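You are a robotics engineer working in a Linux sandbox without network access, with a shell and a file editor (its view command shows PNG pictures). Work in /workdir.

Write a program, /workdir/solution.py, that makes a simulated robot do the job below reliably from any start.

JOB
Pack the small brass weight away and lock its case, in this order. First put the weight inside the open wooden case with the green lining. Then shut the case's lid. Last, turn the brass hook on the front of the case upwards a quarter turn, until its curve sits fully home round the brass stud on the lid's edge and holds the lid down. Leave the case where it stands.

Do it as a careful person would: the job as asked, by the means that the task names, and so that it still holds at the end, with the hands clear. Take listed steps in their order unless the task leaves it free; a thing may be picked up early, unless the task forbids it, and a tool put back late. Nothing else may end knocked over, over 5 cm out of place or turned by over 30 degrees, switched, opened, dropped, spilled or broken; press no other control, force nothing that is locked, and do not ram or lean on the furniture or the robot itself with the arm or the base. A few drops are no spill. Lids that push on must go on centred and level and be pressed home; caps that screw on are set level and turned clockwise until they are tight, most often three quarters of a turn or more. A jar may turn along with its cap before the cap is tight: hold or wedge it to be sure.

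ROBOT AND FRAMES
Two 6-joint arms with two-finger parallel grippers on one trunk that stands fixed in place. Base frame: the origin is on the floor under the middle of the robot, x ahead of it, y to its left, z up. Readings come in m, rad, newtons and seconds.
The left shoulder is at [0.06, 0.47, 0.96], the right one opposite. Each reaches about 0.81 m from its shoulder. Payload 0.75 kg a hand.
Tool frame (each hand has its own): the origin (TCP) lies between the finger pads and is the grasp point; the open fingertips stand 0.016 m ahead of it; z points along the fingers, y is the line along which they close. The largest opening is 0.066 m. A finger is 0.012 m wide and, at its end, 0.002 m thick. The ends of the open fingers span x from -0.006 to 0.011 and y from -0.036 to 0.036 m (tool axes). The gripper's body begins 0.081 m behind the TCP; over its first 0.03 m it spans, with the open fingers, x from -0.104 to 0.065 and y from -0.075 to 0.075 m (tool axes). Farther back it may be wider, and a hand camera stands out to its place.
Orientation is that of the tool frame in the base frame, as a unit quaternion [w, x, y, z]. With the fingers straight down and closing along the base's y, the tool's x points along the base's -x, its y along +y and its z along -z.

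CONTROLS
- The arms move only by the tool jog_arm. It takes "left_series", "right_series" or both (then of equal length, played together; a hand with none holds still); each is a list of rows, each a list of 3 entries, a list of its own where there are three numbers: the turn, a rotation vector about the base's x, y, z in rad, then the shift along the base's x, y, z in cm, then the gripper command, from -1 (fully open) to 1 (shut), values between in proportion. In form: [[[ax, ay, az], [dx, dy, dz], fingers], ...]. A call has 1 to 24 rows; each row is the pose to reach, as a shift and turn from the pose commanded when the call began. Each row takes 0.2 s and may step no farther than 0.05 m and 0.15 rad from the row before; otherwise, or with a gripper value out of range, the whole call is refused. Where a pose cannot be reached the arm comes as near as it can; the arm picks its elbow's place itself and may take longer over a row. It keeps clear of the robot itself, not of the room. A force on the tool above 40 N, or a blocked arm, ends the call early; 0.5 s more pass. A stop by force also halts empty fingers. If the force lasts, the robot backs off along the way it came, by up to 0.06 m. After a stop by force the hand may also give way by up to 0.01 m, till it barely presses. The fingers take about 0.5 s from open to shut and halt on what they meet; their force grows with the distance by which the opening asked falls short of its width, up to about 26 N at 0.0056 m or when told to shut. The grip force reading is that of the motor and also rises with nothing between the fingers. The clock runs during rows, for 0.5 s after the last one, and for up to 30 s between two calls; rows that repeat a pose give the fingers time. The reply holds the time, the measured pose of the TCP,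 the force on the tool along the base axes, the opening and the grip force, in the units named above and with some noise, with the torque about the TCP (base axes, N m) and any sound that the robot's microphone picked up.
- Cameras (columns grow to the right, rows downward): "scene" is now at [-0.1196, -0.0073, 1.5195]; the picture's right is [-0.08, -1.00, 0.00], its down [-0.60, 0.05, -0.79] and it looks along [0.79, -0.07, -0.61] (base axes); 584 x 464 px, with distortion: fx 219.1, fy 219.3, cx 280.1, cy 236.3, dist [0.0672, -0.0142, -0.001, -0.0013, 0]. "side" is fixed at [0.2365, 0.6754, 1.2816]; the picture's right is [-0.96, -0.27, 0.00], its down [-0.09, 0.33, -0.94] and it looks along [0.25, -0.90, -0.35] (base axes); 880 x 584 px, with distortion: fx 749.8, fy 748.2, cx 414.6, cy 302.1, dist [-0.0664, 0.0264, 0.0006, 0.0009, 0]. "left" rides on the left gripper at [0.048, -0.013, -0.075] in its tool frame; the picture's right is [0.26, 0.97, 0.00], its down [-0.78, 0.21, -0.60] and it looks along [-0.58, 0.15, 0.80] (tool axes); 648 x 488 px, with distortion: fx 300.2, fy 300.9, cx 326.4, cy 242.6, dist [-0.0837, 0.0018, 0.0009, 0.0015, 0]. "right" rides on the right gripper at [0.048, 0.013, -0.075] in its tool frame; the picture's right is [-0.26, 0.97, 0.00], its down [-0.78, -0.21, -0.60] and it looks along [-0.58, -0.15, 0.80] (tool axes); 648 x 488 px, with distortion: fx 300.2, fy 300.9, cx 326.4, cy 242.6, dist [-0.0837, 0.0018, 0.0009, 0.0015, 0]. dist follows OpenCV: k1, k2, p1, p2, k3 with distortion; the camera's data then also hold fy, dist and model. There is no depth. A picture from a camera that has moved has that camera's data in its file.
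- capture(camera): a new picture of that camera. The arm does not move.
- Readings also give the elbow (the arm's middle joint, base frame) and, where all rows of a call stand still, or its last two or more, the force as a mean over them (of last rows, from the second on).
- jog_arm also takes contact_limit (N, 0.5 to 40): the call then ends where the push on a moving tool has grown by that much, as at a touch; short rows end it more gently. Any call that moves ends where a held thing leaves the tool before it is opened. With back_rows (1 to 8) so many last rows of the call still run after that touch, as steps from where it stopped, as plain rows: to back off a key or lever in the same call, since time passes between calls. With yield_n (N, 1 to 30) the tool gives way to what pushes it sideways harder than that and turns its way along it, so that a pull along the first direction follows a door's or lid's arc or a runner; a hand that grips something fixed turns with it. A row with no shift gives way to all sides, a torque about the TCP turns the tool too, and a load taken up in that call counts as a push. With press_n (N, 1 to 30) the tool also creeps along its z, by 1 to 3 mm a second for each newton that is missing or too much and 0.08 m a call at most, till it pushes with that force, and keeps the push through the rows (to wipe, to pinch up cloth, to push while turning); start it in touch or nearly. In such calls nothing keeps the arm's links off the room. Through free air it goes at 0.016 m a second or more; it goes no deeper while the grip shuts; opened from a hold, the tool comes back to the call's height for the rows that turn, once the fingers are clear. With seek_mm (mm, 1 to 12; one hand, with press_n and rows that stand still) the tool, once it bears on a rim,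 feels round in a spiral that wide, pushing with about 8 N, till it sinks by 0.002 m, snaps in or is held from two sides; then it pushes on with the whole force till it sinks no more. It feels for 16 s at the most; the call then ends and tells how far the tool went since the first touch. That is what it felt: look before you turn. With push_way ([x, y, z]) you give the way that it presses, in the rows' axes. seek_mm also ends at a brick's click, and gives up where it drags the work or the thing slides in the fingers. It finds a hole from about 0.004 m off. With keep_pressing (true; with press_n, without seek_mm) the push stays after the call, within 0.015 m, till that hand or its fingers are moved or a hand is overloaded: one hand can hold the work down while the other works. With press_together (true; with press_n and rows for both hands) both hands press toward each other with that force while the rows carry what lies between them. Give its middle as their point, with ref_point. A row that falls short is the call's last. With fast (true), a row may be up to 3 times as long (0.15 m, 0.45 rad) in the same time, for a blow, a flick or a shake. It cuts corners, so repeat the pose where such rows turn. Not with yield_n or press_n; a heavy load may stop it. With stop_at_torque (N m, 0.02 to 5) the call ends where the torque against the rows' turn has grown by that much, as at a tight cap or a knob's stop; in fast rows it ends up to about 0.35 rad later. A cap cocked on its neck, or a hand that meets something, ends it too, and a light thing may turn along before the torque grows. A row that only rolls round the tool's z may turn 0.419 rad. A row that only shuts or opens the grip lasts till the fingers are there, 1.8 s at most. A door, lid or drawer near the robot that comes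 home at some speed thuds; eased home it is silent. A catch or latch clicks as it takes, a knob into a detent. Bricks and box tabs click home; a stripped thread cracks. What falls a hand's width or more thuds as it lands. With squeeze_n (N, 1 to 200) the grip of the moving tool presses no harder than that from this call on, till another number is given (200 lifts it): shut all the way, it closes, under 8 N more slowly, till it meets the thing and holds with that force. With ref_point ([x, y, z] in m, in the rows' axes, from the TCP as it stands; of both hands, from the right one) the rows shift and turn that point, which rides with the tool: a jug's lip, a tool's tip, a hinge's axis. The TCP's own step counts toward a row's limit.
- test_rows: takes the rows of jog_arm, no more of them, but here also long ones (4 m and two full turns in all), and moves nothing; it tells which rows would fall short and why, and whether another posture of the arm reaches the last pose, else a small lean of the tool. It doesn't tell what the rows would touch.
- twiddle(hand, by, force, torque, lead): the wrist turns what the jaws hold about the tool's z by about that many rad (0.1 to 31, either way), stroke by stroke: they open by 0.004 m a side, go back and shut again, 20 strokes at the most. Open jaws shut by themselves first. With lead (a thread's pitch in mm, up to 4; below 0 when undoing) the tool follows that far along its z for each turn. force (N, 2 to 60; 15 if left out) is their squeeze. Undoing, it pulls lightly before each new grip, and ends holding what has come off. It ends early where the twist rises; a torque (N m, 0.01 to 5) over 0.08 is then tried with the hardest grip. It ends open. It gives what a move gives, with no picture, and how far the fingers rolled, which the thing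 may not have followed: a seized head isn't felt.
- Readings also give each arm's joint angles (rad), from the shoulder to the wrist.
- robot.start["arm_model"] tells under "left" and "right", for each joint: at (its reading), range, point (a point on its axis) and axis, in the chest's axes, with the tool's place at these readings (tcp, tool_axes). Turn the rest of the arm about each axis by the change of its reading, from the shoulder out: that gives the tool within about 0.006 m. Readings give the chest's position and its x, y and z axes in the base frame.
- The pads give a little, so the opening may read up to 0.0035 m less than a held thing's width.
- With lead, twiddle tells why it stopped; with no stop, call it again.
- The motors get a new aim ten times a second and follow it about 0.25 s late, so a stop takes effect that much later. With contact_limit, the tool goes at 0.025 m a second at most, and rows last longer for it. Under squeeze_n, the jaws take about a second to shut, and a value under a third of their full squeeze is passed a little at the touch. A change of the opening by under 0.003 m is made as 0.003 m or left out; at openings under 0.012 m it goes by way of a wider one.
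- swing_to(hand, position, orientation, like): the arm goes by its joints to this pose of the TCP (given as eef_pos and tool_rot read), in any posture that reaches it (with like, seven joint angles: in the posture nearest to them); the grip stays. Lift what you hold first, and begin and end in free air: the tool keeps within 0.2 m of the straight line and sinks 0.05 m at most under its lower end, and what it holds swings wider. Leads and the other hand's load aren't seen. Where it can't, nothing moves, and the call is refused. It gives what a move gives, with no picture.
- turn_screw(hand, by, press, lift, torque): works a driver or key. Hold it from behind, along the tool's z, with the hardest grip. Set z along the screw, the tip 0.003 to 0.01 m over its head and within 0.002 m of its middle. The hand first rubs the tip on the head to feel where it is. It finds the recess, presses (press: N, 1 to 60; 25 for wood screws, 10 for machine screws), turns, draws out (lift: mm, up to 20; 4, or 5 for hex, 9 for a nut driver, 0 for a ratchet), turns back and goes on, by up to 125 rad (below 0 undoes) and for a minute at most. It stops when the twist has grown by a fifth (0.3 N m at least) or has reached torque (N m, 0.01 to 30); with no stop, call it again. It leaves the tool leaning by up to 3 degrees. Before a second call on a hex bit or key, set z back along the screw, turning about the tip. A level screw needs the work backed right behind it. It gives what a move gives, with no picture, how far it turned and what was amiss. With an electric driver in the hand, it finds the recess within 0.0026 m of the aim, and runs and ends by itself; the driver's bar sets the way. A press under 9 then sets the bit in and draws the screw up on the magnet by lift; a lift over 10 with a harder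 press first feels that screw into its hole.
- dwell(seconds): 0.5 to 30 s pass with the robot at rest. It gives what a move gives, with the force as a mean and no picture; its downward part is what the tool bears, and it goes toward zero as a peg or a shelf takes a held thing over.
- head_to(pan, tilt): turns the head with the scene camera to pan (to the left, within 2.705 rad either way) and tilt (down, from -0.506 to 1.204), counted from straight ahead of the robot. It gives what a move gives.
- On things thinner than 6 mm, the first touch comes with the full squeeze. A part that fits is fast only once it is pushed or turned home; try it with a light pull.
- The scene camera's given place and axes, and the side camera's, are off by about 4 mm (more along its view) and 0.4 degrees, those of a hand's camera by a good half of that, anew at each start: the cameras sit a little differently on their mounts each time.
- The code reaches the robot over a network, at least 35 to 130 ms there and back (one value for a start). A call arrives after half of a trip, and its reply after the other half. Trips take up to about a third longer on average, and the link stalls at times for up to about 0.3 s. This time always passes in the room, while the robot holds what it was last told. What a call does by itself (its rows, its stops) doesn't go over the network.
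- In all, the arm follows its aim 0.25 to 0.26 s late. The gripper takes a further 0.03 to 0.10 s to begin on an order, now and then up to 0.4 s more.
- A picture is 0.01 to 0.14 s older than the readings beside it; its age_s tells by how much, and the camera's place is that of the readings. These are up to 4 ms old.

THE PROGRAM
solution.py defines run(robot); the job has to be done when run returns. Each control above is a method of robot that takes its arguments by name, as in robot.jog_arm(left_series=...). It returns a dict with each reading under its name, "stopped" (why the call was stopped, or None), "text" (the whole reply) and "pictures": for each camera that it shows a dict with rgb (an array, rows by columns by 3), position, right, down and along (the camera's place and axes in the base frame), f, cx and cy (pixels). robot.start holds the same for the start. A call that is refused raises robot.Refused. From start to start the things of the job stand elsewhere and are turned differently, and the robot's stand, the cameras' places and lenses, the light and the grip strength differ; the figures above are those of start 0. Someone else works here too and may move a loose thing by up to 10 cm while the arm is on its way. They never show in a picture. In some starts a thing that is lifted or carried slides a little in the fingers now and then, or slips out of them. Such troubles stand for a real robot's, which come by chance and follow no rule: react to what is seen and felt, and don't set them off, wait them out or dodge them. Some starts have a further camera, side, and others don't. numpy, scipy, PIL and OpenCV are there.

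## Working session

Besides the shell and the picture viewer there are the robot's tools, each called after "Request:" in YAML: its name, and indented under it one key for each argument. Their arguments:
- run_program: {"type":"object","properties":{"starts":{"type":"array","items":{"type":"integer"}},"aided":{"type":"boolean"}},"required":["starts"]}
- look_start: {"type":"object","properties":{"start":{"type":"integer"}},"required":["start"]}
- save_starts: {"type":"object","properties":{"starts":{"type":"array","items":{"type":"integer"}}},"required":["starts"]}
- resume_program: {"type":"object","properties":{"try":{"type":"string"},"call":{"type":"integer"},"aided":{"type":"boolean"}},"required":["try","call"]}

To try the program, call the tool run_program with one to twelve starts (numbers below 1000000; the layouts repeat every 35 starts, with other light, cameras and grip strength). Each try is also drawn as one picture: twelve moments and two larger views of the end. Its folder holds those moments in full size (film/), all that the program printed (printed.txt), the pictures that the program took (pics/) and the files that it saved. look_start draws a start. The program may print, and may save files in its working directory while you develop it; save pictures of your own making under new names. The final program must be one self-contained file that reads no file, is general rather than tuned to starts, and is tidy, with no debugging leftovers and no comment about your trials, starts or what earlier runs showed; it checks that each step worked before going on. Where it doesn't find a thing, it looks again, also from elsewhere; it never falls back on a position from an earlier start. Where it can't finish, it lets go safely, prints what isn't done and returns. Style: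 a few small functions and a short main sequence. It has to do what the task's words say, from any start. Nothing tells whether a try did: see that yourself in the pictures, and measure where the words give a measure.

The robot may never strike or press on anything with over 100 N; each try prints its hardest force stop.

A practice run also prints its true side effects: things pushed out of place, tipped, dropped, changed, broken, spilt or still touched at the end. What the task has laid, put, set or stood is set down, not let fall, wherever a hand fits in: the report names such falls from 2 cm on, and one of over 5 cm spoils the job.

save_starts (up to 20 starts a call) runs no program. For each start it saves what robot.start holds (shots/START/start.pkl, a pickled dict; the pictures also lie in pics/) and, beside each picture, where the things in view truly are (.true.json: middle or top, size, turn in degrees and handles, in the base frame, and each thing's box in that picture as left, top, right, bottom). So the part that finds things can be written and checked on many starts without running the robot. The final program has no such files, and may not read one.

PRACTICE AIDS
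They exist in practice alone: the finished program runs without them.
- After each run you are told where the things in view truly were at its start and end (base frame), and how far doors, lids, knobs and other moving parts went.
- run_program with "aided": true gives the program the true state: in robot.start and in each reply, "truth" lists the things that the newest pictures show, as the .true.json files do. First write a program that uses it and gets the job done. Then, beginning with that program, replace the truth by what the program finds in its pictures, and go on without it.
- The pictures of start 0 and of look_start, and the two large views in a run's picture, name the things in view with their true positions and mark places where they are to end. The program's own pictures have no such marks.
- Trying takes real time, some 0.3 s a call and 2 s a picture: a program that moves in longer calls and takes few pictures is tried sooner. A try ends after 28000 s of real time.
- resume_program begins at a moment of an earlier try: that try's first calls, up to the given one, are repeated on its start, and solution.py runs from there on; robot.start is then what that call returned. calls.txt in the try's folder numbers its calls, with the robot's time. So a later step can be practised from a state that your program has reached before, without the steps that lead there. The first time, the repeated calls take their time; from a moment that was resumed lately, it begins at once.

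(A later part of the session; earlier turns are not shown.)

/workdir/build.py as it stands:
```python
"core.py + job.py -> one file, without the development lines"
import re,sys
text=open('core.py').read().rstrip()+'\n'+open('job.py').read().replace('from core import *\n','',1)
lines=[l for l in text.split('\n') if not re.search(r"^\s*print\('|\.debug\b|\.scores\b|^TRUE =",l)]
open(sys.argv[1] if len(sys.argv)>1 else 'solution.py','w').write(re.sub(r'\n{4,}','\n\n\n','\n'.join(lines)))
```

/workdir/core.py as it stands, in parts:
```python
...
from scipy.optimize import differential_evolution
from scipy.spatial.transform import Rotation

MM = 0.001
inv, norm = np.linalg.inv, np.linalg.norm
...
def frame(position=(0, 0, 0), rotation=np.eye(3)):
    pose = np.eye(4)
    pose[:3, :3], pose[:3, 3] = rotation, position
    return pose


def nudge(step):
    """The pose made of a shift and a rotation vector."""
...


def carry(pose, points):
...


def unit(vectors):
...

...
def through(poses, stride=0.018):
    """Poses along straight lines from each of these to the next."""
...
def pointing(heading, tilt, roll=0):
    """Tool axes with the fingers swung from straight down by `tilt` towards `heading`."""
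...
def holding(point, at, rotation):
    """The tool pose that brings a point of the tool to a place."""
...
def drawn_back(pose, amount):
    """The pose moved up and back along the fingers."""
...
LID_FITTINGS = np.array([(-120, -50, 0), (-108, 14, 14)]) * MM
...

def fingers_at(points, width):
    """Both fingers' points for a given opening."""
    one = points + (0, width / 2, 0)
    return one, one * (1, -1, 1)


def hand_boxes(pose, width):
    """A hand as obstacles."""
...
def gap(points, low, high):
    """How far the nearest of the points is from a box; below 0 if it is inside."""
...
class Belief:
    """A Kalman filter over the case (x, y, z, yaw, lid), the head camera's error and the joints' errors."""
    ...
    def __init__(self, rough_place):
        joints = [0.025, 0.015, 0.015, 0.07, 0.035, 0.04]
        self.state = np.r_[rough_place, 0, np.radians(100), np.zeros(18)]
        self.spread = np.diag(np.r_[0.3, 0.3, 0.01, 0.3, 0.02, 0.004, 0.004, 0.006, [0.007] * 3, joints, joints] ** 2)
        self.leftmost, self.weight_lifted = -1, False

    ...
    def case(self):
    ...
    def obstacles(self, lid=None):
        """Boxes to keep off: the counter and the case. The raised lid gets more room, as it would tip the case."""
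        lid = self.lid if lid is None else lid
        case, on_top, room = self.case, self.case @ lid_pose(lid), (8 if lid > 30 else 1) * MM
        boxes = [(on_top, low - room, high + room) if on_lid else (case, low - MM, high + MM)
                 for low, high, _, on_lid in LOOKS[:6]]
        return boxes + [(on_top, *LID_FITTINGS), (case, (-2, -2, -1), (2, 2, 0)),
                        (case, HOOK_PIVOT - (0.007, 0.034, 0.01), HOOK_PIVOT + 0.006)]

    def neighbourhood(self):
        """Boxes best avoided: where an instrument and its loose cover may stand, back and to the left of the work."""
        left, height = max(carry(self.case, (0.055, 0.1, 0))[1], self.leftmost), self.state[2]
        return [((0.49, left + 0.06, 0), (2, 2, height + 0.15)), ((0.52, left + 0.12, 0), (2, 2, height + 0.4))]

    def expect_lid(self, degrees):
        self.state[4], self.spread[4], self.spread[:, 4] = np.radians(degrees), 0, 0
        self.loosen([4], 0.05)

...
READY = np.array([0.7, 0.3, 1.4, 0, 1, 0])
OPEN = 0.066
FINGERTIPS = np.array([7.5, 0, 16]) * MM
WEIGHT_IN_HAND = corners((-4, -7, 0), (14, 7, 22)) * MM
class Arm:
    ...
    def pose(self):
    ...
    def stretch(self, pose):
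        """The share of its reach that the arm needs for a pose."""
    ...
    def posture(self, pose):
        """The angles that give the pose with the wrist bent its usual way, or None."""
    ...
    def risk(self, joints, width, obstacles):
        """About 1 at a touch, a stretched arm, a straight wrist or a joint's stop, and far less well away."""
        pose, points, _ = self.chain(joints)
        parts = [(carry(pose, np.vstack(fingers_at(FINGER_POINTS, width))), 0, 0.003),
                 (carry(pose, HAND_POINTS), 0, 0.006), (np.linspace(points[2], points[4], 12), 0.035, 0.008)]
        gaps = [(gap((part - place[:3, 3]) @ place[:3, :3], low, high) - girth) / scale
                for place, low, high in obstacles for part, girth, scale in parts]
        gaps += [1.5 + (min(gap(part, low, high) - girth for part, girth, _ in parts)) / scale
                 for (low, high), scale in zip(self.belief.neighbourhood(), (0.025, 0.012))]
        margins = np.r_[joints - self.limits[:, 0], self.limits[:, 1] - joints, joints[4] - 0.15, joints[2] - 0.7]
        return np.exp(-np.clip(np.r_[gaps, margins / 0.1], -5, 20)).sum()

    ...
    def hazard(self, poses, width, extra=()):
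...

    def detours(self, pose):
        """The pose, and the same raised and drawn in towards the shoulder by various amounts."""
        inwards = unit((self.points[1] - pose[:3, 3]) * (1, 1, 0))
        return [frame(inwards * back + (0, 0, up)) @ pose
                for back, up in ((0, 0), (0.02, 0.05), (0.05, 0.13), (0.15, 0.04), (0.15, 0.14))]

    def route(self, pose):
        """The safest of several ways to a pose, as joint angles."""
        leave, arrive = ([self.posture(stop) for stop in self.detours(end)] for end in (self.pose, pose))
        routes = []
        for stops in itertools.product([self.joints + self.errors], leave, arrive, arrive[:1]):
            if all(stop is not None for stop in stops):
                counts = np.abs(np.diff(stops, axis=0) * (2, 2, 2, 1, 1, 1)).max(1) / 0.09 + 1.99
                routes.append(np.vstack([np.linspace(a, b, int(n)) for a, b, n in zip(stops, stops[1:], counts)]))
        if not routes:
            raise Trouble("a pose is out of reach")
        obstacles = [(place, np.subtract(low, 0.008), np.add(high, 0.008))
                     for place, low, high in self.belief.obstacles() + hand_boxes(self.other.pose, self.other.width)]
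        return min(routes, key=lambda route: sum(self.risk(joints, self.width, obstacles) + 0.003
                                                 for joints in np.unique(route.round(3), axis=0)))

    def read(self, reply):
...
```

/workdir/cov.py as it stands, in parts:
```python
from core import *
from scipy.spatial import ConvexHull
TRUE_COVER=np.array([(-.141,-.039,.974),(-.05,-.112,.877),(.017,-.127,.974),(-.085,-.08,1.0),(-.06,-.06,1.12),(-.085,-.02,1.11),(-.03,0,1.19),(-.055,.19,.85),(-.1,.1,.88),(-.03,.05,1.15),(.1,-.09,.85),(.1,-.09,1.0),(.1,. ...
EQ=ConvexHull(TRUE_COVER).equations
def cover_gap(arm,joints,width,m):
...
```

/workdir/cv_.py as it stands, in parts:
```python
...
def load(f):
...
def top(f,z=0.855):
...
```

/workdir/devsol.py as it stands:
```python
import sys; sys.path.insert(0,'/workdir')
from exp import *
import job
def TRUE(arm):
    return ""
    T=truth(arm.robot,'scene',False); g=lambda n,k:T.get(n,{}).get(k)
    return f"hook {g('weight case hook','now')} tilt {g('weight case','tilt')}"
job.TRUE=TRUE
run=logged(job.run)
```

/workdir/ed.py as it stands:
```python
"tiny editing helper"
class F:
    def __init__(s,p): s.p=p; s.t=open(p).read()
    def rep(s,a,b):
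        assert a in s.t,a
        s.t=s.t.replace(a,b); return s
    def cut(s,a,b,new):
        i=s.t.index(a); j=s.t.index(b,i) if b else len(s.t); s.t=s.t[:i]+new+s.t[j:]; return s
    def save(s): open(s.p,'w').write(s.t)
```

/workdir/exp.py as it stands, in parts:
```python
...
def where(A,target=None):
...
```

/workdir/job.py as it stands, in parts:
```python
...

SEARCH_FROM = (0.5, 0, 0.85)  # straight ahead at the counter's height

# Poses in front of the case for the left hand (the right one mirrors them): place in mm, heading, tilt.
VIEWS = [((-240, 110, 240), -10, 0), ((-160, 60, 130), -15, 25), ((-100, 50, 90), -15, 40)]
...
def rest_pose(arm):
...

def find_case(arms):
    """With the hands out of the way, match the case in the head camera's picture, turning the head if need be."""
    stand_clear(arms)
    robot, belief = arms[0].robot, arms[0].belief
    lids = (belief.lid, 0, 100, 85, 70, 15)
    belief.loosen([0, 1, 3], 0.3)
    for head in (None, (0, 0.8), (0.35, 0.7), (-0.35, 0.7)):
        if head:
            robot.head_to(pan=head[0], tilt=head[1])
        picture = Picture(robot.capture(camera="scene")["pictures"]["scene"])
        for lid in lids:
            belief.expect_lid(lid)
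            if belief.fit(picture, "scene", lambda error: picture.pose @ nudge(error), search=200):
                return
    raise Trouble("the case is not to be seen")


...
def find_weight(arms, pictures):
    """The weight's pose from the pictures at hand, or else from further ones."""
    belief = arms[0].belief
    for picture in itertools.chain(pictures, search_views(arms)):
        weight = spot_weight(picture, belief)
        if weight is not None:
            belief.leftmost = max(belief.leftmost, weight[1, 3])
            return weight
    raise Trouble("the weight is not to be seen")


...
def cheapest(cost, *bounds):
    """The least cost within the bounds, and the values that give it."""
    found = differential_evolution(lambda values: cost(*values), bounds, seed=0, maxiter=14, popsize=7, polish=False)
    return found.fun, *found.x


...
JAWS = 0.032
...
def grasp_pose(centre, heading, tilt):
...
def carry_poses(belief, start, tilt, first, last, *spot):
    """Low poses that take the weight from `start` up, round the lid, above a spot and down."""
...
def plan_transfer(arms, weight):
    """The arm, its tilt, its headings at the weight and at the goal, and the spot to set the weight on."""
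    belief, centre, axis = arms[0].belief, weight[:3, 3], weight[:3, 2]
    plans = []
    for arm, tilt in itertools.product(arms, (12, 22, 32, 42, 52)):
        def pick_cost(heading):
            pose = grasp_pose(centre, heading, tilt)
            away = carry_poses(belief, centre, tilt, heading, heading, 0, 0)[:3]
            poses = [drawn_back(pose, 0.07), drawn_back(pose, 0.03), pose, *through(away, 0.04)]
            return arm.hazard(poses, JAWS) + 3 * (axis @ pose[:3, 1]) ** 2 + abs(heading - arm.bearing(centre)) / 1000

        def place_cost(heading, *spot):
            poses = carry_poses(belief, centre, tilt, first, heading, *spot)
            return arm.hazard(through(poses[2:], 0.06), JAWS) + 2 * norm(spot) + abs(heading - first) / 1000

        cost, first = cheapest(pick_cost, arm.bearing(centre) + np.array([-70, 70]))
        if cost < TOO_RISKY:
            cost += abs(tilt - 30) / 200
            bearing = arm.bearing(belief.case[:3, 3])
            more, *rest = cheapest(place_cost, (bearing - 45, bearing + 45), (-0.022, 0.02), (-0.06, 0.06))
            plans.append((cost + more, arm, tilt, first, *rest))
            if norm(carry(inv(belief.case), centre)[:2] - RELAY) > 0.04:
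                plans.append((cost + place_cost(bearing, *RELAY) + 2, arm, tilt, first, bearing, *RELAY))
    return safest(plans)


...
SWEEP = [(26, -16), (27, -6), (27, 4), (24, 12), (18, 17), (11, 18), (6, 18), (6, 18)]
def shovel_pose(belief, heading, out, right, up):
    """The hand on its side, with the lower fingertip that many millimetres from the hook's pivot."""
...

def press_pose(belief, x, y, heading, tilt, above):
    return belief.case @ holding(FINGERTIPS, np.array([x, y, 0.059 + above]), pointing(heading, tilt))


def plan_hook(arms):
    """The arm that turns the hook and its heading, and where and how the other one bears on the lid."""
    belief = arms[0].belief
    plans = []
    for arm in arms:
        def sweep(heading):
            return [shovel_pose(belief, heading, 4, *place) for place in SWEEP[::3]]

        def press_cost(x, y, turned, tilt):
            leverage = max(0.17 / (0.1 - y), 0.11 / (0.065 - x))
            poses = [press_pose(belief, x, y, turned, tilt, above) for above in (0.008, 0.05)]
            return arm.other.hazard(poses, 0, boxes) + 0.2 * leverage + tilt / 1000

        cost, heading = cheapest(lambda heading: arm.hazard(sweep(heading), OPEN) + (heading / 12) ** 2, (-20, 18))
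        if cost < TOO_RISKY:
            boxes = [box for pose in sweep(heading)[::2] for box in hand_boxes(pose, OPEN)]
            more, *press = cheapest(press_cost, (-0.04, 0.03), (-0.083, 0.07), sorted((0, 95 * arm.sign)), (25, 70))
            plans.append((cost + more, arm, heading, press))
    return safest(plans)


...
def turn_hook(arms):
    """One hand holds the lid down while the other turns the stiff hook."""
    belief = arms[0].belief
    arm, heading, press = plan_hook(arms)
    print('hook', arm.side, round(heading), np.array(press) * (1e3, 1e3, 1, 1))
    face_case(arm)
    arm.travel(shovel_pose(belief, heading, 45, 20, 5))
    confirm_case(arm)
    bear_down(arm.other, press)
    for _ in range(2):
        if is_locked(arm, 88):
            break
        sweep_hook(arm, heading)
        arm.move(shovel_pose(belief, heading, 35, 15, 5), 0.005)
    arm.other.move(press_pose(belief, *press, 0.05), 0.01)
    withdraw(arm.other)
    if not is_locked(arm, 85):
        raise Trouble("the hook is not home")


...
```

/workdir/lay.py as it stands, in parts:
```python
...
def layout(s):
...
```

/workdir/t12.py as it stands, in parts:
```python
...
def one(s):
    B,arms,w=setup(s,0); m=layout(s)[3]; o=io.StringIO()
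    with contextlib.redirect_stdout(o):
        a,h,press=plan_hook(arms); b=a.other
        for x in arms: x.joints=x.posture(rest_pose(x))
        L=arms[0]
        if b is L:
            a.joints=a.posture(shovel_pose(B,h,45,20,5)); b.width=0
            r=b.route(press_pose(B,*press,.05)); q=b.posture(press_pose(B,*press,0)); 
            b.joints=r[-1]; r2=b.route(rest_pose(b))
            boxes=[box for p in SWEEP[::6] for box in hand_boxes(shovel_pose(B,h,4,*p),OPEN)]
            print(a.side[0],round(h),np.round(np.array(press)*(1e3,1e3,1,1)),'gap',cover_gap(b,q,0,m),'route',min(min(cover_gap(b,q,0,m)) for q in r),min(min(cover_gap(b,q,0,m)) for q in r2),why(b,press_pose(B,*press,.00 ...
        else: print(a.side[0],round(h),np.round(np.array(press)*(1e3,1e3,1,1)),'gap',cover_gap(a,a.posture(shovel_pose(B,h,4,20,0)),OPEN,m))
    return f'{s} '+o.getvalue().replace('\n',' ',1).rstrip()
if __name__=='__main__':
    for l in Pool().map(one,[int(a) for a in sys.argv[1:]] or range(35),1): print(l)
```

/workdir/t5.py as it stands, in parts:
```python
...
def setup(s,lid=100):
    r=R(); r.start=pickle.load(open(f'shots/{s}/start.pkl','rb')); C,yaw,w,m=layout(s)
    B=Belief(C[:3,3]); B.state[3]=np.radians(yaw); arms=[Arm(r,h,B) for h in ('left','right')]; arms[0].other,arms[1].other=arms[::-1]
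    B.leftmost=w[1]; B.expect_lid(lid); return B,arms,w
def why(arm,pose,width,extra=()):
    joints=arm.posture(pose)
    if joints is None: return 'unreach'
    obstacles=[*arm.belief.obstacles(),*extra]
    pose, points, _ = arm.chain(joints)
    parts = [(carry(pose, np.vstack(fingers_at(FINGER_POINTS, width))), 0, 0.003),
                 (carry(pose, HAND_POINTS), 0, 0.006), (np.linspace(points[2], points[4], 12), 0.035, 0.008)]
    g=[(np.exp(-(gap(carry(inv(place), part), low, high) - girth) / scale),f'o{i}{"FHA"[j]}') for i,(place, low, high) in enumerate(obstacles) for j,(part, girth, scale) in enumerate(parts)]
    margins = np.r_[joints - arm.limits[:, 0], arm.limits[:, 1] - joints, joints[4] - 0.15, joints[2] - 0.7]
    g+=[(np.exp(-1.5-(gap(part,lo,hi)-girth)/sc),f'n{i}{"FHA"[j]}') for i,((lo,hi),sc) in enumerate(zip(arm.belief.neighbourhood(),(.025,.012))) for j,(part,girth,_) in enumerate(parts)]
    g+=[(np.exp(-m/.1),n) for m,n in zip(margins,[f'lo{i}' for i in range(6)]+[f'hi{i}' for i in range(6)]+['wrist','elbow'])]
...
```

```bash
cd /workdir && for r in runs/01[4-9]_* runs/023_*; do [ -f $r/log.pkl ] && echo -n "$r "; done; echo; OMP_NUM_THREADS=1 python3 t13.py $(for r in runs/01[5-7]_* runs/023_*; do [ -f $r/log.pkl ] && echo $r; done); sed -i 's/^COVER=np.array.*$//; s/^EQ=Conv.*$/from cov import cover_gap/; /^def cover_gap/,/return \[round/d' t12.py && OMP_NUM_THREADS=1 python3 t12.py 4 10 20 21 27 33 34 0 1 22
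```

```text
runs/014_start1 runs/014_start10 runs/014_start15 runs/014_start19 runs/014_start23 runs/014_start3 runs/015_start13 runs/015_start15 runs/015_start19 runs/015_start23 runs/015_start27 runs/015_start30 runs/017_start12 runs/017_start16 runs/017_start18 runs/017_start4 runs/017_start5 runs/017_start7 runs/017_start8 runs/017_start9 runs/018_start11 runs/018_start14 runs/018_start17 runs/018_start20 runs/018_start21 runs/018_start22 runs/018_start24 runs/018_start6 runs/019_start25 runs/019_start26 runs/019_start28 runs/019_start29 runs/019_start32 runs/019_start33 runs/019_start34 runs/023_start103 runs/023_start38 runs/023_start41 runs/023_start50 runs/023_start54 runs/023_start58 runs/023_start66 runs/023_start68 runs/023_start69 runs/023_start89 
017_start4 L4 view 29H@20 weight 26H@22 hook 7H@83
023_start54 L19 view 87H@23 weight -61H@28 hook 101F@124
015_start19 L19 view 89H@19 weight -57H@24 hook 102F@118
023_start89 L19 view 91H@19 weight -57H@24 hook 96F@118
023_start58 L23 view 55H@1 weight -14H@24 hook 151H@74
015_start23 L23 view 55H@1 weight -12H@28 hook 151H@79
015_start27 L27 view -9F@19 hook -52H@83
4 cost 2.58 r 6 [ -2.  -4. -62.  44.] gap [77, 20, 21] route 31 31   0.92
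10 cost 4.22 r 5 [-27.  54. -45.  62.] gap [29, -27, -22] route -32 -32  n0H:0.6 n0A:0.3 elbow:0.3 wrist:0.2 0.95
20 cost 2.65 r 5 [  5.  15. -49.  47.] gap [89, 40, 50] route 31 31  n0H:0.1 0.93
21 cost 2.38 r 5 [-18. -16. -79.  45.] gap [104, 50, 48] route 57 57   0.91
27 cost 3.29 r 5 [-27.  39. -55.  60.] gap [21, -46, -40] route -34 -34  n0H:0.3 n0A:0.3 elbow:0.2 o23H:0.2 0.94
33 cost 2.75 r 5 [  0.  23. -49.  50.] gap [79, 33, 40] route 25 25  n0H:0.1 0.93
34 cost 3.31 r 5 [  2.  32. -33.  56.] gap [110, 61, 65] route 43 43  n0H:0.3 elbow:0.2 n0A:0.1 0.94
0 cost 2.36 r 5 [-18. -12. -80.  43.] gap [131, 70, 67] route 77 77   0.9
1 cost 2.44 r 6 [-16. -21. -83.  42.] gap [138, 79, 79] route 87 87   0.89
22 cost 2.74 r 8 [-25. -10. -76.  41.] gap [144, 84, 78] route 86 86   0.92
```

```bash
cd /workdir && cp core.py core_027.py && cp job.py job_027.py && python3 - <<'E'
from ed import F
F('core.py').rep('from scipy.spatial.transform import Rotation\n','from scipy.spatial import ConvexHull\nfrom scipy.spatial.transform import Rotation\n').rep('''

def fingers_at(''','''
# The loose cover to the left of the case and the instrument under it, from the near corner of its hem (base axes).
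COVER = ConvexHull(MM * np.array([(0, 0, 0), (-90, 73, 124), (67, -15, 124), (-35, 32, 150), (-10, 52, 270),
                                  (-35, 92, 260), (20, 112, 340), (-50, 210, 30), (-5, 300, 0), (400, 20, 0),
                                  (400, 20, 150), (400, 300, 0), (400, 112, 400)])).equations
INSTRUMENT = np.array([(25, 75, 0), (450, 200, 400)]) * MM


def fingers_at(''').rep('self.leftmost, self.weight_lifted = -1, False','self.cover, self.weight_lifted = OUT_OF_THE_WAY, False').cut('    def neighbourhood(self):','    def expect_lid(','''    def cover_gap(self, points):
        """Roughly how far the nearest of the points is from the cover; below 0 if it is inside."""
        return ((points - self.cover) @ COVER[:, :3].T + COVER[:, 3]).max(1).min()

''').rep('''        return boxes + [(on_top, *LID_FITTINGS), (case, (-2, -2, -1), (2, 2, 0)),
''','''        return boxes + [(on_top, *LID_FITTINGS), (case, (-2, -2, -1), (2, 2, 0)), (frame(self.cover), *INSTRUMENT),
''').rep('''"""Boxes to keep off: the counter and the case. The raised lid gets more room, as it would tip the case."""''','''"""Boxes to keep off. The raised lid gets more room, as it would tip the case."""''').rep('''        gaps += [1.5 + (min(gap(part, low, high) - girth for part, girth, _ in parts)) / scale
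                 for (low, high), scale in zip(self.belief.neighbourhood(), (0.025, 0.012))]
''','''        gaps.append(0.7 + max(min(self.belief.cover_gap(part) - girth for part, girth, _ in parts), -0.06) / 0.03)
''').rep('''INSTRUMENT = np.array([(25, 75, 0), (450, 200, 400)]) * MM
''','''INSTRUMENT = np.array([(25, 75, 0), (450, 200, 400)]) * MM
OUT_OF_THE_WAY = np.array([2, 2, 0])
''').save()
F('job.py').rep('''            belief.leftmost = max(belief.leftmost, weight[1, 3])
''','').rep('''lambda error: picture.pose @ nudge(error), search=200):
''','''lambda error: picture.pose @ nudge(error), search=200):
                belief.cover = spot_cover(picture, belief)
''').rep('''def find_case(arms):''','''def spot_cover(picture, belief):
    """The near corner of the pale cover, which shows against the dark counter to the left of the case."""
    _, y, z = belief.case[:3, 3]
    places = np.stack(np.meshgrid(np.arange(0.42, 0.7, 0.004), y + np.arange(0.11, 0.5, 0.004), z), -1)[:, :, 0]
    pixels = picture.pixels(carry(inv(picture.pose), places + (0, 0, HEM_HEIGHT)))
    paleness = cv2.remap(np.float32(picture.rgb.min(2)), np.float32(pixels), None, cv2.INTER_LINEAR)
    pale = np.uint8(paleness > 1.35 * np.median(paleness[:50, :20]))
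    pale = cv2.morphologyEx(pale, cv2.MORPH_OPEN, np.ones((9, 9)), borderValue=0)
    return min(places[pale > 0], key=lambda place: place[0] + place[1], default=OUT_OF_THE_WAY)


def find_case(arms):''').rep('''SEARCH_FROM = (0.5, 0, 0.85)  # straight ahead at the counter's height
''','''SEARCH_FROM = (0.5, 0, 0.85)  # straight ahead at the counter's height
HEM_HEIGHT = 0.027
''').save()
E
cat > t14.py <<'E'
"spot_cover on all head pictures of runs"
from job import *
from lay import layout
from cv_ import load
import glob
E=[]
for r in sorted(glob.glob('runs/01[3-9]_*')+glob.glob('runs/02[0-9]_*')+glob.glob('runs/03*')):
    fs=[f for f in sorted(glob.glob(r+'/pics/*scene.png')) if '000_' not in f][:1]
    s=int(r.split('start')[1])%35; C,yaw,w,m=layout(s)
    for f in fs:
        B=Belief(C[:3,3]); e=(spot_cover(load(f)[1],B)[:2]-m[:2]-(-.05,-.112))*1e3; E.append(e)
        if norm(e)>20: print(f,s,e.round())
E=np.array(E); print(len(E),np.percentile(E,[0,5,50,95,100],axis=0).round().T)
E
OMP_NUM_THREADS=1 python3 t14.py
```

```text
runs/014_start23/pics/008_scene.png 23 [34. 59.]
runs/014_start3/pics/008_scene.png 3 [58. 55.]
runs/015_start23/pics/010_scene.png 23 [34. 63.]
runs/017_start18/pics/008_scene.png 18 [ 6. 20.]
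runs/017_start7/pics/008_scene.png 7 [ 2. 21.]
runs/018_start11/pics/007_scene.png 11 [10. 18.]
runs/018_start6/pics/007_scene.png 6 [14. 17.]
runs/019_start26/pics/007_scene.png 26 [14. 15.]
runs/019_start28/pics/007_scene.png 28 [ 94. 107.]
runs/020_start11/pics/007_scene.png 11 [10. 18.]
runs/020_start6/pics/007_scene.png 6 [14. 17.]
runs/021_start11/pics/007_scene.png 11 [10. 18.]
runs/021_start18/pics/008_scene.png 18 [ 6. 20.]
runs/021_start2/pics/007_scene.png 2 [ 6. 22.]
runs/022_start18/pics/008_scene.png 18 [ 6. 20.]
runs/022_start7/pics/008_scene.png 7 [ 2. 21.]
runs/023_start58/pics/009_scene.png 23 [46. 87.]
runs/024_start108/pics/008_scene.png 3 [106.  99.]
runs/024_start128/pics/010_scene.png 23 [86. 31.]
runs/025_start211/pics/008_scene.png 1 [14. 16.]
runs/026_start228/pics/007_scene.png 18 [ 54. 136.]
runs/026_start233/pics/007_scene.png 23 [14. 23.]
108 [[-14.  -9.   6.  42. 106.]
 [ -3.   1.   9.  58. 136.]]
```

```bash
cd /workdir && python3 - <<'E'
from cv_ import *
fs=['runs/014_start23/pics/008_scene.png','runs/019_start28/pics/007_scene.png','runs/024_start108/pics/008_scene.png','runs/026_start228/pics/007_scene.png']
ims=[cv2.resize(top(f),None,fx=.7,fy=.7) for f in fs]; cv2.imwrite('v/a.png',np.hstack(ims))
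E
```

```text
(no output)
```

View /workdir/v/a.png

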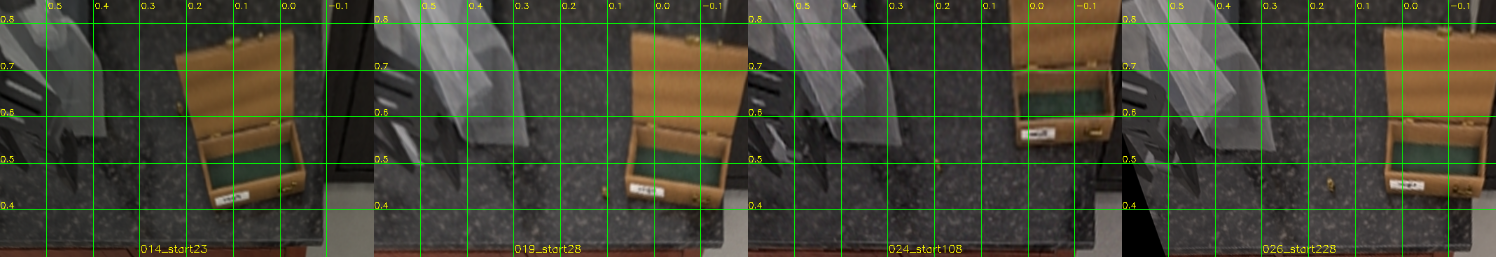

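```bash
cd /workdir && cat > t15.py <<'E'
from job import *
from lay import layout
from cv_ import load
import glob,pickle,os
if not os.path.exists('v/cover.pkl'):
    D=[]
    for r in sorted(glob.glob('runs/01[3-9]_*')+glob.glob('runs/02[0-9]_*')):
        fs=[f for f in sorted(glob.glob(r+'/pics/*scene.png')) if '000_' not in f][:1]
        s=int(r.split('start')[1])%35; C,yaw,w,m=layout(s)
        for f in fs:
            picture=load(f)[1]; _,y,z=C[:3,3]
            places = np.stack(np.meshgrid(np.arange(0.4, 0.72, 0.004), y + np.arange(0.08, 0.54, 0.004), z), -1)[:, :, 0]
            pixels = picture.pixels(carry(inv(picture.pose), places + (0, 0, HEM_HEIGHT)))
            D.append((f,s,m,places,cv2.remap(np.float32(picture.rgb.min(2)), np.float32(pixels), None, cv2.INTER_LINEAR)))
    pickle.dump(D,open('v/cover.pkl','wb'))
D=pickle.load(open('v/cover.pkl','rb'))
def variant(p,n,cap,pen):
    L=np.log(p+10); b=cv2.blur(L,(n,n))
    inside,front,right,diag=b[n:,n:],b[n:,:-n],b[:-n,n:],b[:-n,:-n]
    out=np.maximum(np.maximum(front,right),diag)
    sc=inside-out-pen*(out-np.median(L[:50,:20]))
    return sc
for n,pen in itertools.product((7,9,13),(0,0.5,1)):
    E=[];S=[];bad=[]
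    for f,s,m,places,p in D:
        sc=variant(p,n,0,pen)[n//2:-(n//2),n//2:-(n//2)]; i,j=np.unravel_index(sc.argmax(),sc.shape); e=(places[i+n,j+n][:2]-m[:2]-(-.05,-.112))*1e3; E.append(e); S.append(sc.max())
        if norm(e-(6,9))>25: bad.append((f.split('/')[1],*e.round().astype(int).tolist()))
    print(n,pen,np.percentile(E,[5,50,95],axis=0).round().T.tolist(),np.percentile(S,[0,5,50]).round(2),len(bad),bad[:5])
E
OMP_NUM_THREADS=1 python3 t15.py
```

```text
7 0 [[-5.0, 6.0, 29.0], [-1.0, 9.0, 115.0]] [0.35 0.43 0.62] 10 [('014_start10', 34, 146), ('014_start23', 30, 57), ('014_start3', 58, 53), ('015_start23', 30, 57), ('015_start27', 30, 148)]
7 0.5 [[-9.0, 6.0, 34.0], [-2.0, 9.0, 182.0]] [0.38 0.48 0.66] 28 [('014_start10', 34, 146), ('014_start23', 30, 57), ('014_start3', 18, 105), ('015_start23', 30, 57), ('015_start27', 26, 144)]
7 1 [[-6.0, 7.0, 34.0], [-3.0, 10.0, 173.0]] [0.37 0.5  0.75] 40 [('014_start10', 34, 142), ('014_start23', 30, 57), ('014_start3', 18, 105), ('015_start23', 30, 57), ('015_start27', 26, 144)]
9 0 [[-10.0, 6.0, 18.0], [0.0, 9.0, 57.0]] [0.29 0.42 0.62] 9 [('014_start23', 30, 57), ('014_start3', 62, 57), ('015_start23', 30, 57), ('015_start27', -42, 212), ('018_start20', -38, 215)]
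9 0.5 [[-10.0, 6.0, 29.0], [-1.0, 9.0, 159.0]] [0.3  0.44 0.65] 13 [('014_start10', 30, 146), ('014_start23', 30, 57), ('014_start3', 58, 53), ('015_start23', 30, 57), ('015_start27', 26, 148)]
9 1 [[-6.0, 6.0, 30.0], [-1.0, 9.0, 167.0]] [0.31 0.46 0.7 ] 23 [('014_start10', 30, 146), ('014_start23', 30, 57), ('014_start3', 58, 53), ('015_start23', 30, 57), ('015_start27', 26, 148)]
13 0 [[-2.0, 10.0, 22.0], [1.0, 10.0, 60.0]] [0.25 0.39 0.59] 8 [('014_start23', 38, 61), ('014_start3', 58, 57), ('015_start23', 38, 61), ('015_start27', -38, 216), ('018_start20', -38, 219)]
13 0.5 [[-6.0, 10.0, 22.0], [0.0, 10.0, 57.0]] [0.25 0.38 0.6 ] 8 [('014_start23', 34, 57), ('014_start3', 58, 57), ('015_start23', 38, 61), ('015_start27', -42, 216), ('018_start20', -38, 219)]
13 1 [[-6.0, 10.0, 22.0], [0.0, 10.0, 188.0]] [0.24 0.37 0.61] 16 [('014_start23', 34, 57), ('014_start3', 58, 57), ('015_start23', 30, 57), ('015_start27', -42, 216), ('017_start5', 18, 169)]
```

```bash
cd /workdir && python3 - <<'E'
s=open('t15.py').read()
s=s[:s.index('for n,pen in')]+'''for n,k,thr in itertools.product((9,13),(2,3),(0.15,0.22)):
    E=[];S=[];bad=[];N=[]
    for f,s,m,places,p in D:
        sc=variant(p,n,0,0)[n//2:-(n//2),n//2:-(n//2)]; P=places[n:,n:][:sc.shape[0],:sc.shape[1]]
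        i,j=np.unravel_index(np.where(sc>thr,sc-k*P[...,1],-9).argmax(),sc.shape); e=(P[i,j][:2]-m[:2]-(-.05,-.112))*1e3; E.append(e); S.append(sc[i,j])
        far=P[...,1]<m[1]-.112-.045; N.append(sc[far].max() if far.any() else 0)
        if norm(e-(6,9))>25: bad.append((f.split('/')[1],*e.round().astype(int).tolist()))
    print(n,k,thr,np.percentile(E,[5,50,95],axis=0).round().T.tolist(),np.percentile(S,[0,5,50]).round(2),'noise',np.max(N).round(2),len(bad),bad[:6])
'''
open('t15.py','w').write(s)
E
OMP_NUM_THREADS=1 python3 t15.py
```

```text
9 2 0.15 [[-5.0, 6.0, 18.0], [-1.0, 9.0, 20.0]] [0.29 0.39 0.62] noise 0.12 4 [('014_start23', 30, 57), ('014_start3', 62, 57), ('015_start23', 30, 57), ('023_start58', 10, 45)]
9 2 0.22 [[-5.0, 6.0, 18.0], [-1.0, 9.0, 20.0]] [0.29 0.39 0.62] noise 0.12 4 [('014_start23', 30, 57), ('014_start3', 62, 57), ('015_start23', 30, 57), ('023_start58', 10, 45)]
9 3 0.15 [[-6.0, 6.0, 18.0], [-1.0, 8.0, 20.0]] [0.29 0.39 0.62] noise 0.12 4 [('014_start23', 30, 57), ('014_start3', 58, 53), ('015_start23', 30, 57), ('023_start58', 10, 45)]
9 3 0.22 [[-6.0, 6.0, 18.0], [-1.0, 8.0, 20.0]] [0.29 0.39 0.62] noise 0.12 4 [('014_start23', 30, 57), ('014_start3', 58, 53), ('015_start23', 30, 57), ('023_start58', 10, 45)]
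13 2 0.15 [[-2.0, 10.0, 22.0], [0.0, 9.0, 20.0]] [0.25 0.38 0.59] noise 0.11 4 [('014_start23', 34, 57), ('014_start3', 58, 57), ('015_start23', 34, 57), ('023_start58', 14, 45)]
13 2 0.22 [[-2.0, 10.0, 22.0], [0.0, 9.0, 20.0]] [0.25 0.38 0.59] noise 0.11 4 [('014_start23', 34, 57), ('014_start3', 58, 57), ('015_start23', 34, 57), ('023_start58', 14, 45)]
13 3 0.15 [[-2.0, 10.0, 22.0], [0.0, 9.0, 20.0]] [0.17 0.38 0.59] noise 0.11 3 [('014_start23', 34, 57), ('014_start3', 58, 57), ('015_start23', 34, 57)]
13 3 0.22 [[-2.0, 10.0, 22.0], [0.0, 9.0, 20.0]] [0.25 0.38 0.59] noise 0.11 4 [('014_start23', 34, 57), ('014_start3', 58, 57), ('015_start23', 34, 57), ('023_start58', 14, 45)]
```

```bash
cd /workdir && python3 - <<'E'
from ed import F
F('job.py').cut('def spot_cover(','def find_case(','''def spot_cover(picture, belief):
    """The near corner of the cover: the first pale corner that shows against the counter, left of the case."""
    _, y, z = belief.case[:3, 3]
    ahead, aside = SEARCH_FROM[0] + np.arange(-0.1, 0.2, 0.004), y + np.arange(0.08, 0.54, 0.004)
    places = np.stack(np.meshgrid(ahead, aside, z), -1)[:, :, 0]
    pixels = np.float32(picture.pixels(carry(inv(picture.pose), places + (0, 0, HEM_HEIGHT))))
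    pale = np.float32(np.log(picture.rgb.min(2) + 10))
    pale = cv2.blur(cv2.remap(pale, pixels, None, cv2.INTER_LINEAR, borderMode=cv2.BORDER_REPLICATE), (9, 9))
    contrast = pale[9:, 9:] - np.max([pale[:-9, 9:], pale[9:, :-9], pale[:-9, :-9]], axis=0)
    found, contrast = places[3:-6, 3:-6][contrast > 0.2], contrast[contrast > 0.2]
    return found[np.argmax(contrast - 3 * found[:, 1])] if len(found) else OUT_OF_THE_WAY


''').save()
F('core.py').cut('    def detours(self, pose):','    def route(self','''    def detours(self, pose):
        """The pose, and the same drawn in towards the shoulder, swung to the right and raised by various amounts."""
        inwards = unit((self.points[1] - pose[:3, 3]) * (1, 1, 0))
        return [frame(inwards * back + np.cross((0, 0, right), inwards) + (0, 0, up)) @ pose for back, right, up in DETOURS]

''').rep('''OPEN = 0.066
''','''DETOURS = [(0, 0, 0), (0.02, 0, 0.05), (0.05, 0, 0.13), (0.15, 0, 0.04), (0.15, 0, 0.14), (0.06, 0.07, 0.03)]
OPEN = 0.066
''').save()
F('t5.py').rep('B.leftmost=w[1];','B.cover=np.array([m[0]-.05,m[1]-.112,.85]);').rep('''    g+=[(np.exp(-1.5-(gap(part,lo,hi)-girth)/sc),f'n{i}{"FHA"[j]}') for i,((lo,hi),sc) in enumerate(zip(arm.belief.neighbourhood(),(.025,.012))) for j,(part,girth,_) in enumerate(parts)]''','''    g+=[max((np.exp(-.7-(arm.belief.cover_gap(part)-girth)/.03),f'n{"FHA"[j]}') for j,(part,girth,_) in enumerate(parts))]''').save()
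E
cat > t16.py <<'E'
"weight plans against the true cover"
from t5 import *
from cov import cover_gap
def one(s):
    B,arms,w=setup(s); m=layout(s)[3]; w=w+[0,0,.007]; o=io.StringIO(); L=arms[0]
    with contextlib.redirect_stdout(o):
        try: a,*p=plan_transfer(arms,frame(w))
        except Trouble as e: return f'{s} {e}'
        ps=carry_poses(B,w,*p); g=grasp_pose(w,p[1],p[0]); print(a.side[0],np.round(np.array(p)*(1,1,1,1e3,1e3)),end=' ')
        for x in arms: x.joints=x.posture(rest_pose(x))
        a.joints=a.posture(B.case@frame((-.1,.05*a.sign,.09),pointing(-15*a.sign,40))); a.width=JAWS
        r=a.route(drawn_back(g,.07)); G=lambda qs:min(min(cover_gap(a,q,JAWS,m)) for q in qs)
        print('cover: route',G(r),'pick',G([a.posture(g)]),'carry',G([a.posture(q) for q in through(ps,.02)]),'|',why(a,g,JAWS).split(']')[1],'|',max((why(a,q,JAWS).split(']')[1] for q in through(ps,.02)),key=lambda t:float((t.split(':')+['0'])[1].split()[0])))
    return f'{s} '+o.getvalue().replace('\n',' ',1).rstrip()
if __name__=='__main__':
    for l in Pool().map(one,[int(a) for a in sys.argv[1:]] or range(35),1): print(l)
E
export OMP_NUM_THREADS=1; python3 t14.py | tail -3; python3 t12.py 4 10 20 21 27 33 34 0 1 22; python3 t16.py 1 19 23 14 13 27 10 3 7 31
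```

```text
runs/023_start58/pics/009_scene.png 23 [ 2. 37.]
108 [[-18. -13.  -2.  10.  54.]
 [-13.  -9.   1.  12.  49.]]
4 cost 2.76 r 6 [ -8.  17. -52.  36.] gap [63, 32, 34] route 43 43  nA:0.2 0.92
10 cost 4.73 r 5 [-32.  55. -45.  61.] gap [28, -25, -20] route -16 -16  nA:1.1 o24H:0.3 elbow:0.2 wrist:0.2 0.95
20 cost 2.65 r 5 [  5.  12. -50.  49.] gap [90, 41, 49] route 57 57  nH:0.1 0.92
21 cost 2.45 r 5 [ -9. -12. -71.  44.] gap [102, 58, 57] route 67 67   0.91
27 cost 4.19 r 5 [  1.  47. -22.  69.] gap [37, -13, 32] route -6 -6  nH:0.7 o16H:0.3 elbow:0.2 o4F:0.1 0.94
33 cost 2.8 r 5 [ -1.  17. -50.  50.] gap [85, 39, 43] route 51 51  nA:0.1 elbow:0.1 0.94
34 cost 3.01 r 5 [  3.  38. -35.  55.] gap [104, 55, 56] route 63 63  elbow:0.2 0.94
0 cost 2.38 r 5 [-15. -15. -77.  44.] gap [133, 73, 70] route 81 81   0.9
1 cost 2.47 r 6 [-22. -20. -85.  40.] gap [141, 83, 82] route 91 91   0.89
22 cost 2.74 r 8 [-15.  -8. -73.  45.] gap [141, 70, 69] route 78 78   0.91
1 cost 3.15 l [32. -8. -0.  8.  4.] cover: route -13 pick -26 carry -21 |  nH:1.2 o7F:0.4 o4H:0.3 o3F:0.3 |  nH:1.0
19 cost 5.04 l [ 22. -72. -14.  -9.  -3.] cover: route -51 pick -41 carry -56 |  nH:2.2 o4H:0.7 o7F:0.4 o4F:0.3 |  nH:3.1 o8A:0.7 o8H:0.1
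23 cost 2.58 l [ 32. -59.  -1.  13.  15.] cover: route -16 pick -13 carry -30 |  nH:0.8 o7F:0.4 o4H:0.3 |  nH:1.3
14 cost 1.74 l [32. -9. -0.  9. 33.] cover: route 30 pick 15 carry 21 |  o7F:0.4 nH:0.3 |  o5F:0.6
13 cost 1.37 l [32.  9. -7.  9. -8.] cover: route 54 pick 60 carry 60 |  o7F:0.4 |  o5F:0.6
27 cost 1.56 r [ 32.  51.  -6.   7. -36.] cover: route 95 pick 56 carry 64 |  o7F:0.4 |  o5F:0.6
10 cost 1.62 r [ 32.  51.  -4.   8. -35.] cover: route 96 pick 61 carry 72 |  o7F:0.4 |  o5F:0.6 elbow:0.2
3 cost 3.44 l [  32.   19.  -45. -110.   40.] cover: route 66 pick 43 carry 45 |  o7F:0.4 nH:0.1 |  o7F:0.4 elbow:0.1
7 cost 1.37 l [ 32.  12. -12.  10.  10.] cover: route 81 pick 68 carry 69 |  o7F:0.4 |  o5F:0.6
31 cost 1.4 l [ 32.   8. -10.   9.   2.] cover: route 35 pick 67 carry 57 |  o7F:0.4 |  o5F:0.6
```

```bash
cd /workdir && cat > t17.py <<'E'
from t5 import *
from cov import cover_gap
def one(a):
    s,rollmax,it,ymax=a
    B,arms,w=setup(s,0); m=layout(s)[3]; L,Rr=arms
    boxes=[box for p in SWEEP[::6] for box in hand_boxes(shovel_pose(B,5,4,*p),OPEN)]
    pp=lambda x,y,h,t,r,ab:B.case@holding(FINGERTIPS,np.array([x,y,.059+ab]),pointing(h,t,r))
    def cost(x,y,h,t,r):
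        return L.hazard([pp(x,y,h,t,r,ab) for ab in (.008,.05)],0,boxes)+.2*max(.17/(.1-y),.11/(.065-x))+t/1000
    t0=time.time(); f=differential_evolution(lambda v:cost(*v),[(-.04,.03),(-.083,ymax),(-95,0),(25,75),(-rollmax,rollmax)],seed=0,maxiter=it,popsize=7,polish=False)
    p=pp(*f.x,0); return f"{a} {f.fun:.2f} {np.round(f.x*(1e3,1e3,1,1,1))} {cover_gap(L,L.posture(p),0,m)} {why(L,pp(*f.x,.008),0,boxes)} {L.stretch(p):.3f} {time.time()-t0:.0f}s"
if __name__=='__main__':
    for l in Pool().map(one,[(s,r,it,.07) for s in (10,27) for r,it in ((0.01,40),(45,40),(120,60))],1): print(l)
E
OMP_NUM_THREADS=1 python3 t17.py
```

```text
(10, 0.01, 40, 0.07) 2.83 [-30.  53. -44.  62.  -0.] [30, -22, -18] q [ 43  54  48  19  17 -22] nA:1.0 o24H:0.3 elbow:0.3 wrist:0.2 0.948 4s
(10, 45, 40, 0.07) 2.04 [-40.  54. -41.  59.  41.] [33, -6, 4] q [ 45  52  50   2  19 -43] nH:0.6 elbow:0.2 wrist:0.2 o4F:0.1 0.943 6s
(10, 120, 60, 0.07) 2.23 [-40.  49. -37.  60. -48.] [30, -18, 7] q [ 46  53  50 -10  17  59] nH:0.8 wrist:0.2 elbow:0.2 o4F:0.1 0.942 9s
(27, 0.01, 40, 0.07) 2.60 [-32.  38. -51.  57.  -0.] [23, -26, -20] q [ 42  51  50  28  26 -34] nA:1.2 o24H:0.4 elbow:0.2 0.941 6s
(27, 45, 40, 0.07) 1.68 [-40.  40. -47.  54.  44.] [37, -7, 3] q [ 45  49  52  14  26 -61] nH:0.6 o24H:0.1 elbow:0.1 o4F:0.1 0.935 9s
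(27, 120, 60, 0.07) 1.96 [-17.  40. -30.  60. -50.] [30, -16, 22] q [ 48  52  51 -31  20  86] nH:0.7 elbow:0.2 wrist:0.1 o4F:0.1 0.939 8s
```

```bash
cd /workdir && python3 - <<'E'
from ed import F
F('job.py').rep('''    found = differential_evolution(lambda values: cost(*values), bounds, seed=0, maxiter=14, popsize=7, polish=False)
''','''    found = differential_evolution(lambda values: cost(*values), bounds, maxiter=13 + len(bounds) ** 2,
                                   popsize=7, seed=0, polish=False)
''').rep('''def press_pose(belief, x, y, heading, tilt, above):
    return belief.case @ holding(FINGERTIPS, np.array([x, y, 0.059 + above]), pointing(heading, tilt))''','''def press_pose(belief, x, y, heading, tilt, roll, above):
    return belief.case @ holding(FINGERTIPS, np.array([x, y, 0.059 + above]), pointing(heading, tilt, roll))''').rep('''        def press_cost(x, y, turned, tilt):''','''        def press_cost(x, y, turned, tilt, roll):''').rep('''press_pose(belief, x, y, turned, tilt, above) for''','''press_pose(belief, x, y, turned, tilt, roll, above) for''').rep('''+ 0.2 * leverage + tilt / 1000''','''+ 0.2 * leverage + tilt / 1000 + abs(roll) / 200''').rep('''            more, *press = cheapest(press_cost, (-0.04, 0.03), (-0.083, 0.07), sorted((0, 95 * arm.sign)), (25, 70))''','''            headings = sorted((0, 95 * arm.sign))
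            more, *press = cheapest(press_cost, (-0.04, 0.03), (-0.083, 0.07), headings, (25, 70), (-45, 45))''').rep('(1e3, 1e3, 1, 1))','(1e3, 1e3, 1, 1, 1))').save()
F('core.py').rep('for part, girth, _ in parts), -0.06) / 0.03)','for part, girth, _ in parts), -0.05) / 0.03)').rep('np.array([(25, 75, 0), (450, 200, 400)])','np.array([(35, 85, 0), (450, 200, 400)])').rep('''        return [frame(inwards * back + np.cross((0, 0, right), inwards) + (0, 0, up)) @ pose for back, right, up in DETOURS]
''','''        return [frame(inwards * back + np.cross((0, 0, right), inwards) + (0, 0, up)) @ pose
                for back, right, up in DETOURS]
''').save()
F('t5.py').rep('B.cover=np.array([m[0]-.05,m[1]-.112,.85]);','B.cover=np.array([m[0]-.05,m[1]-.112,.85])-float(__import__("os").environ.get("OFF",0))*np.array([1,1,0]);').save()
E
sed -i 's/(1e3,1e3,1,1))/(1e3,1e3,1,1,1))/g' t12.py
export OMP_NUM_THREADS=1; time python3 t12.py 4 10 20 27 33 34 0 3 8 7 13 19 31 32; OFF=0.015 python3 t16.py 1 19 23 14 | cut -c1-150;  OFF=-0.012 python3 t12.py 10 27
```

```text
4 cost 2.76 r 6 [ -9.  20. -50.  35.   0.] gap [63, 28, 37] route 42 42  nH:0.2 0.92
10 cost 4.7 r 5 [-33.  51. -45.  61. -11.] gap [32, -18, -17] route -19 -19  nH:1.0 o24H:0.3 elbow:0.3 wrist:0.1 0.95
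20 cost 2.65 r 5 [  4.   8. -50.  49.   1.] gap [94, 45, 51] route 61 61  nH:0.1 0.92
27 cost 3.96 r 5 [ -6.  44. -21.  65. -17.] gap [40, -8, 40] route 1 1  nH:0.6 elbow:0.3 o4F:0.1 o24H:0.1 0.95
33 cost 2.81 r 5 [-19.  10. -53.  49. -30.] gap [95, 42, 48] route 50 50  nH:0.1 o4F:0.1 0.93
34 cost 2.95 r 5 [-26.  32. -43.  51. -33.] gap [103, 51, 53] route 60 60  o4F:0.1 nA:0.1 0.93
0 cost 2.38 r 5 [-11. -14. -75.  42.  -0.] gap [132, 76, 73] route 83 83   0.9
3 cost 2.66 r 5 [-40.  32. -74.  63.   1.] gap [200, 107, 93] route 102 102  o4F:0.1 0.91
8 cost 2.51 r 5 [-37.  22. -86.  53.  -0.] gap [225, 144, 130] route 129 129   0.91
7 cost 2.54 l 4 [ -6. -83.  91.  65.   0.] gap [243, 180, 256]
13 cost 2.48 l 5 [ -5. -83.  86.  70.  -0.] gap [206, 149, 250]
19 cost 2.35 l 5 [ -2. -83.  95.  40.   0.] gap [242, 195, 289]
31 cost 2.73 l 4 [ -3. -83.  81.  70.  -0.] gap [196, 134, 225]
32 cost 2.41 l 5 [ -4. -82.  94.  60.   0.] gap [214, 159, 252]
1 cost 4.05 l [32. -8.  0. 10.  5.] cover: route -13 pick -26 carry -21 |  nH:2.1 o7F:0.4 o4H:0.3 o3F:0.3 |  nH:1.8
19 cost 5.96 l [ 22. -71. -16. -10. -35.] cover: route -51 pick -41 carry -55 |  nH:3.6 o4H:0.9 o8A:0.5 o7F:0.4 |  nH:5.4 o8A:1.0 o8H:0.6
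23 cost 3.36 l [ 32. -54.  -1.  13.  15.] cover: route -14 pick -5 carry -25 |  nH:1.1 o4H:0.7 o7F:0.4 |  nH:2.1
14 cost 2.03 l [32. -8. -1.  8. 31.] cover: route 32 pick 17 carry 22 |  nH:0.6 o7F:0.4 |  o5F:0.6
10 cost 3.83 r 5 [-40.  55. -42.  58.  39.] gap [31, -11, -1] route -1 -1  nH:0.4 elbow:0.2 wrist:0.1 o4F:0.1 0.95
27 cost 3.71 r 5 [ -6.  44. -21.  65. -17.] gap [39, -9, 38] route 0 0  nH:0.4 elbow:0.2 o4F:0.1 o24H:0.1 0.95
real	1m53.339s
user	3m34.161s
sys	0m0.111s
```

```bash
cd /workdir && python3 - <<'E'
from ed import F
F('job.py').rep('''    plans = []
    for arm in arms:
        def sweep(heading):''','''    plans = []
    for arm, roll in itertools.product(arms, (0, 40)):
        def sweep(heading):''').rep('def press_cost(x, y, turned, tilt, roll):','def press_cost(x, y, turned, tilt):').rep(' + abs(roll) / 200',' + roll / 200').rep('''            headings = sorted((0, 95 * arm.sign))
            more, *press = cheapest(press_cost, (-0.04, 0.03), (-0.083, 0.07), headings, (25, 70), (-45, 45))
            plans.append((cost + more, arm, heading, press))''','''            more, *press = cheapest(press_cost, (-0.04, 0.03), (-0.083, 0.07), sorted((0, 95 * arm.sign)), (25, 70))
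            plans.append((cost + more, arm, heading, [*press, roll]))''').save()
E
export OMP_NUM_THREADS=1; python3 t12.py 4 10 20 27 33 34 15 22;  OFF=-0.012 python3 t12.py 10 27;  OFF=0.012 python3 t12.py 10 27; cp devsol.py solution.py
```

```text
4 cost 2.76 r 6 [ -9.  15. -54.  36.   0.] gap [65, 32, 34] route 43 43  nA:0.2 0.92
10 cost 4.08 r 5 [-40.  55. -41.  59.  40.] gap [33, -7, 4] route 1 1  nH:0.6 wrist:0.2 elbow:0.2 o4F:0.1 0.94
20 cost 2.65 r 5 [  7.  10. -50.  49.   0.] gap [91, 43, 49] route 58 58  nA:0.1 0.93
27 cost 3.87 r 5 [-39.  44. -45.  56.  40.] gap [32, -10, 0] route -2 -2  nH:0.7 o24H:0.2 wrist:0.1 o4F:0.1 0.92
33 cost 2.79 r 5 [ -1.  19. -49.  51.   0.] gap [83, 36, 42] route 48 48  nH:0.1 0.93
34 cost 3.01 r 5 [  3.  38. -35.  55.   0.] gap [104, 55, 56] route 63 63  elbow:0.2 0.94
15 cost 2.49 r 4 [ -5.  -3. -68.  48.   0.] gap [145, 97, 89] route 98 98   0.92
22 cost 2.73 r 8 [-13. -17. -72.  47.   0.] gap [149, 75, 73] route 82 82   0.91
10 cost 3.83 r 5 [-40.  57. -41.  58.  40.] gap [31, -9, 1] route -1 -1  nH:0.4 elbow:0.2 wrist:0.1 o4F:0.1 0.94
27 cost 3.58 r 5 [-40.  38. -48.  56.  40.] gap [35, -14, -4] route -2 -2  nH:0.4 o24H:0.2 o4F:0.1 0.93
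10 cost 4.47 r 5 [-39.  52. -41.  59.  40.] gap [35, -6, 4] route 3 3  nH:0.9 elbow:0.2 wrist:0.2 o24H:0.1 0.95
27 cost 4.29 r 5 [-40.  43. -45.  56.  40.] gap [33, -8, 3] route 0 0  nH:1.1 o24H:0.2 wrist:0.1 o4F:0.1 0.92
```

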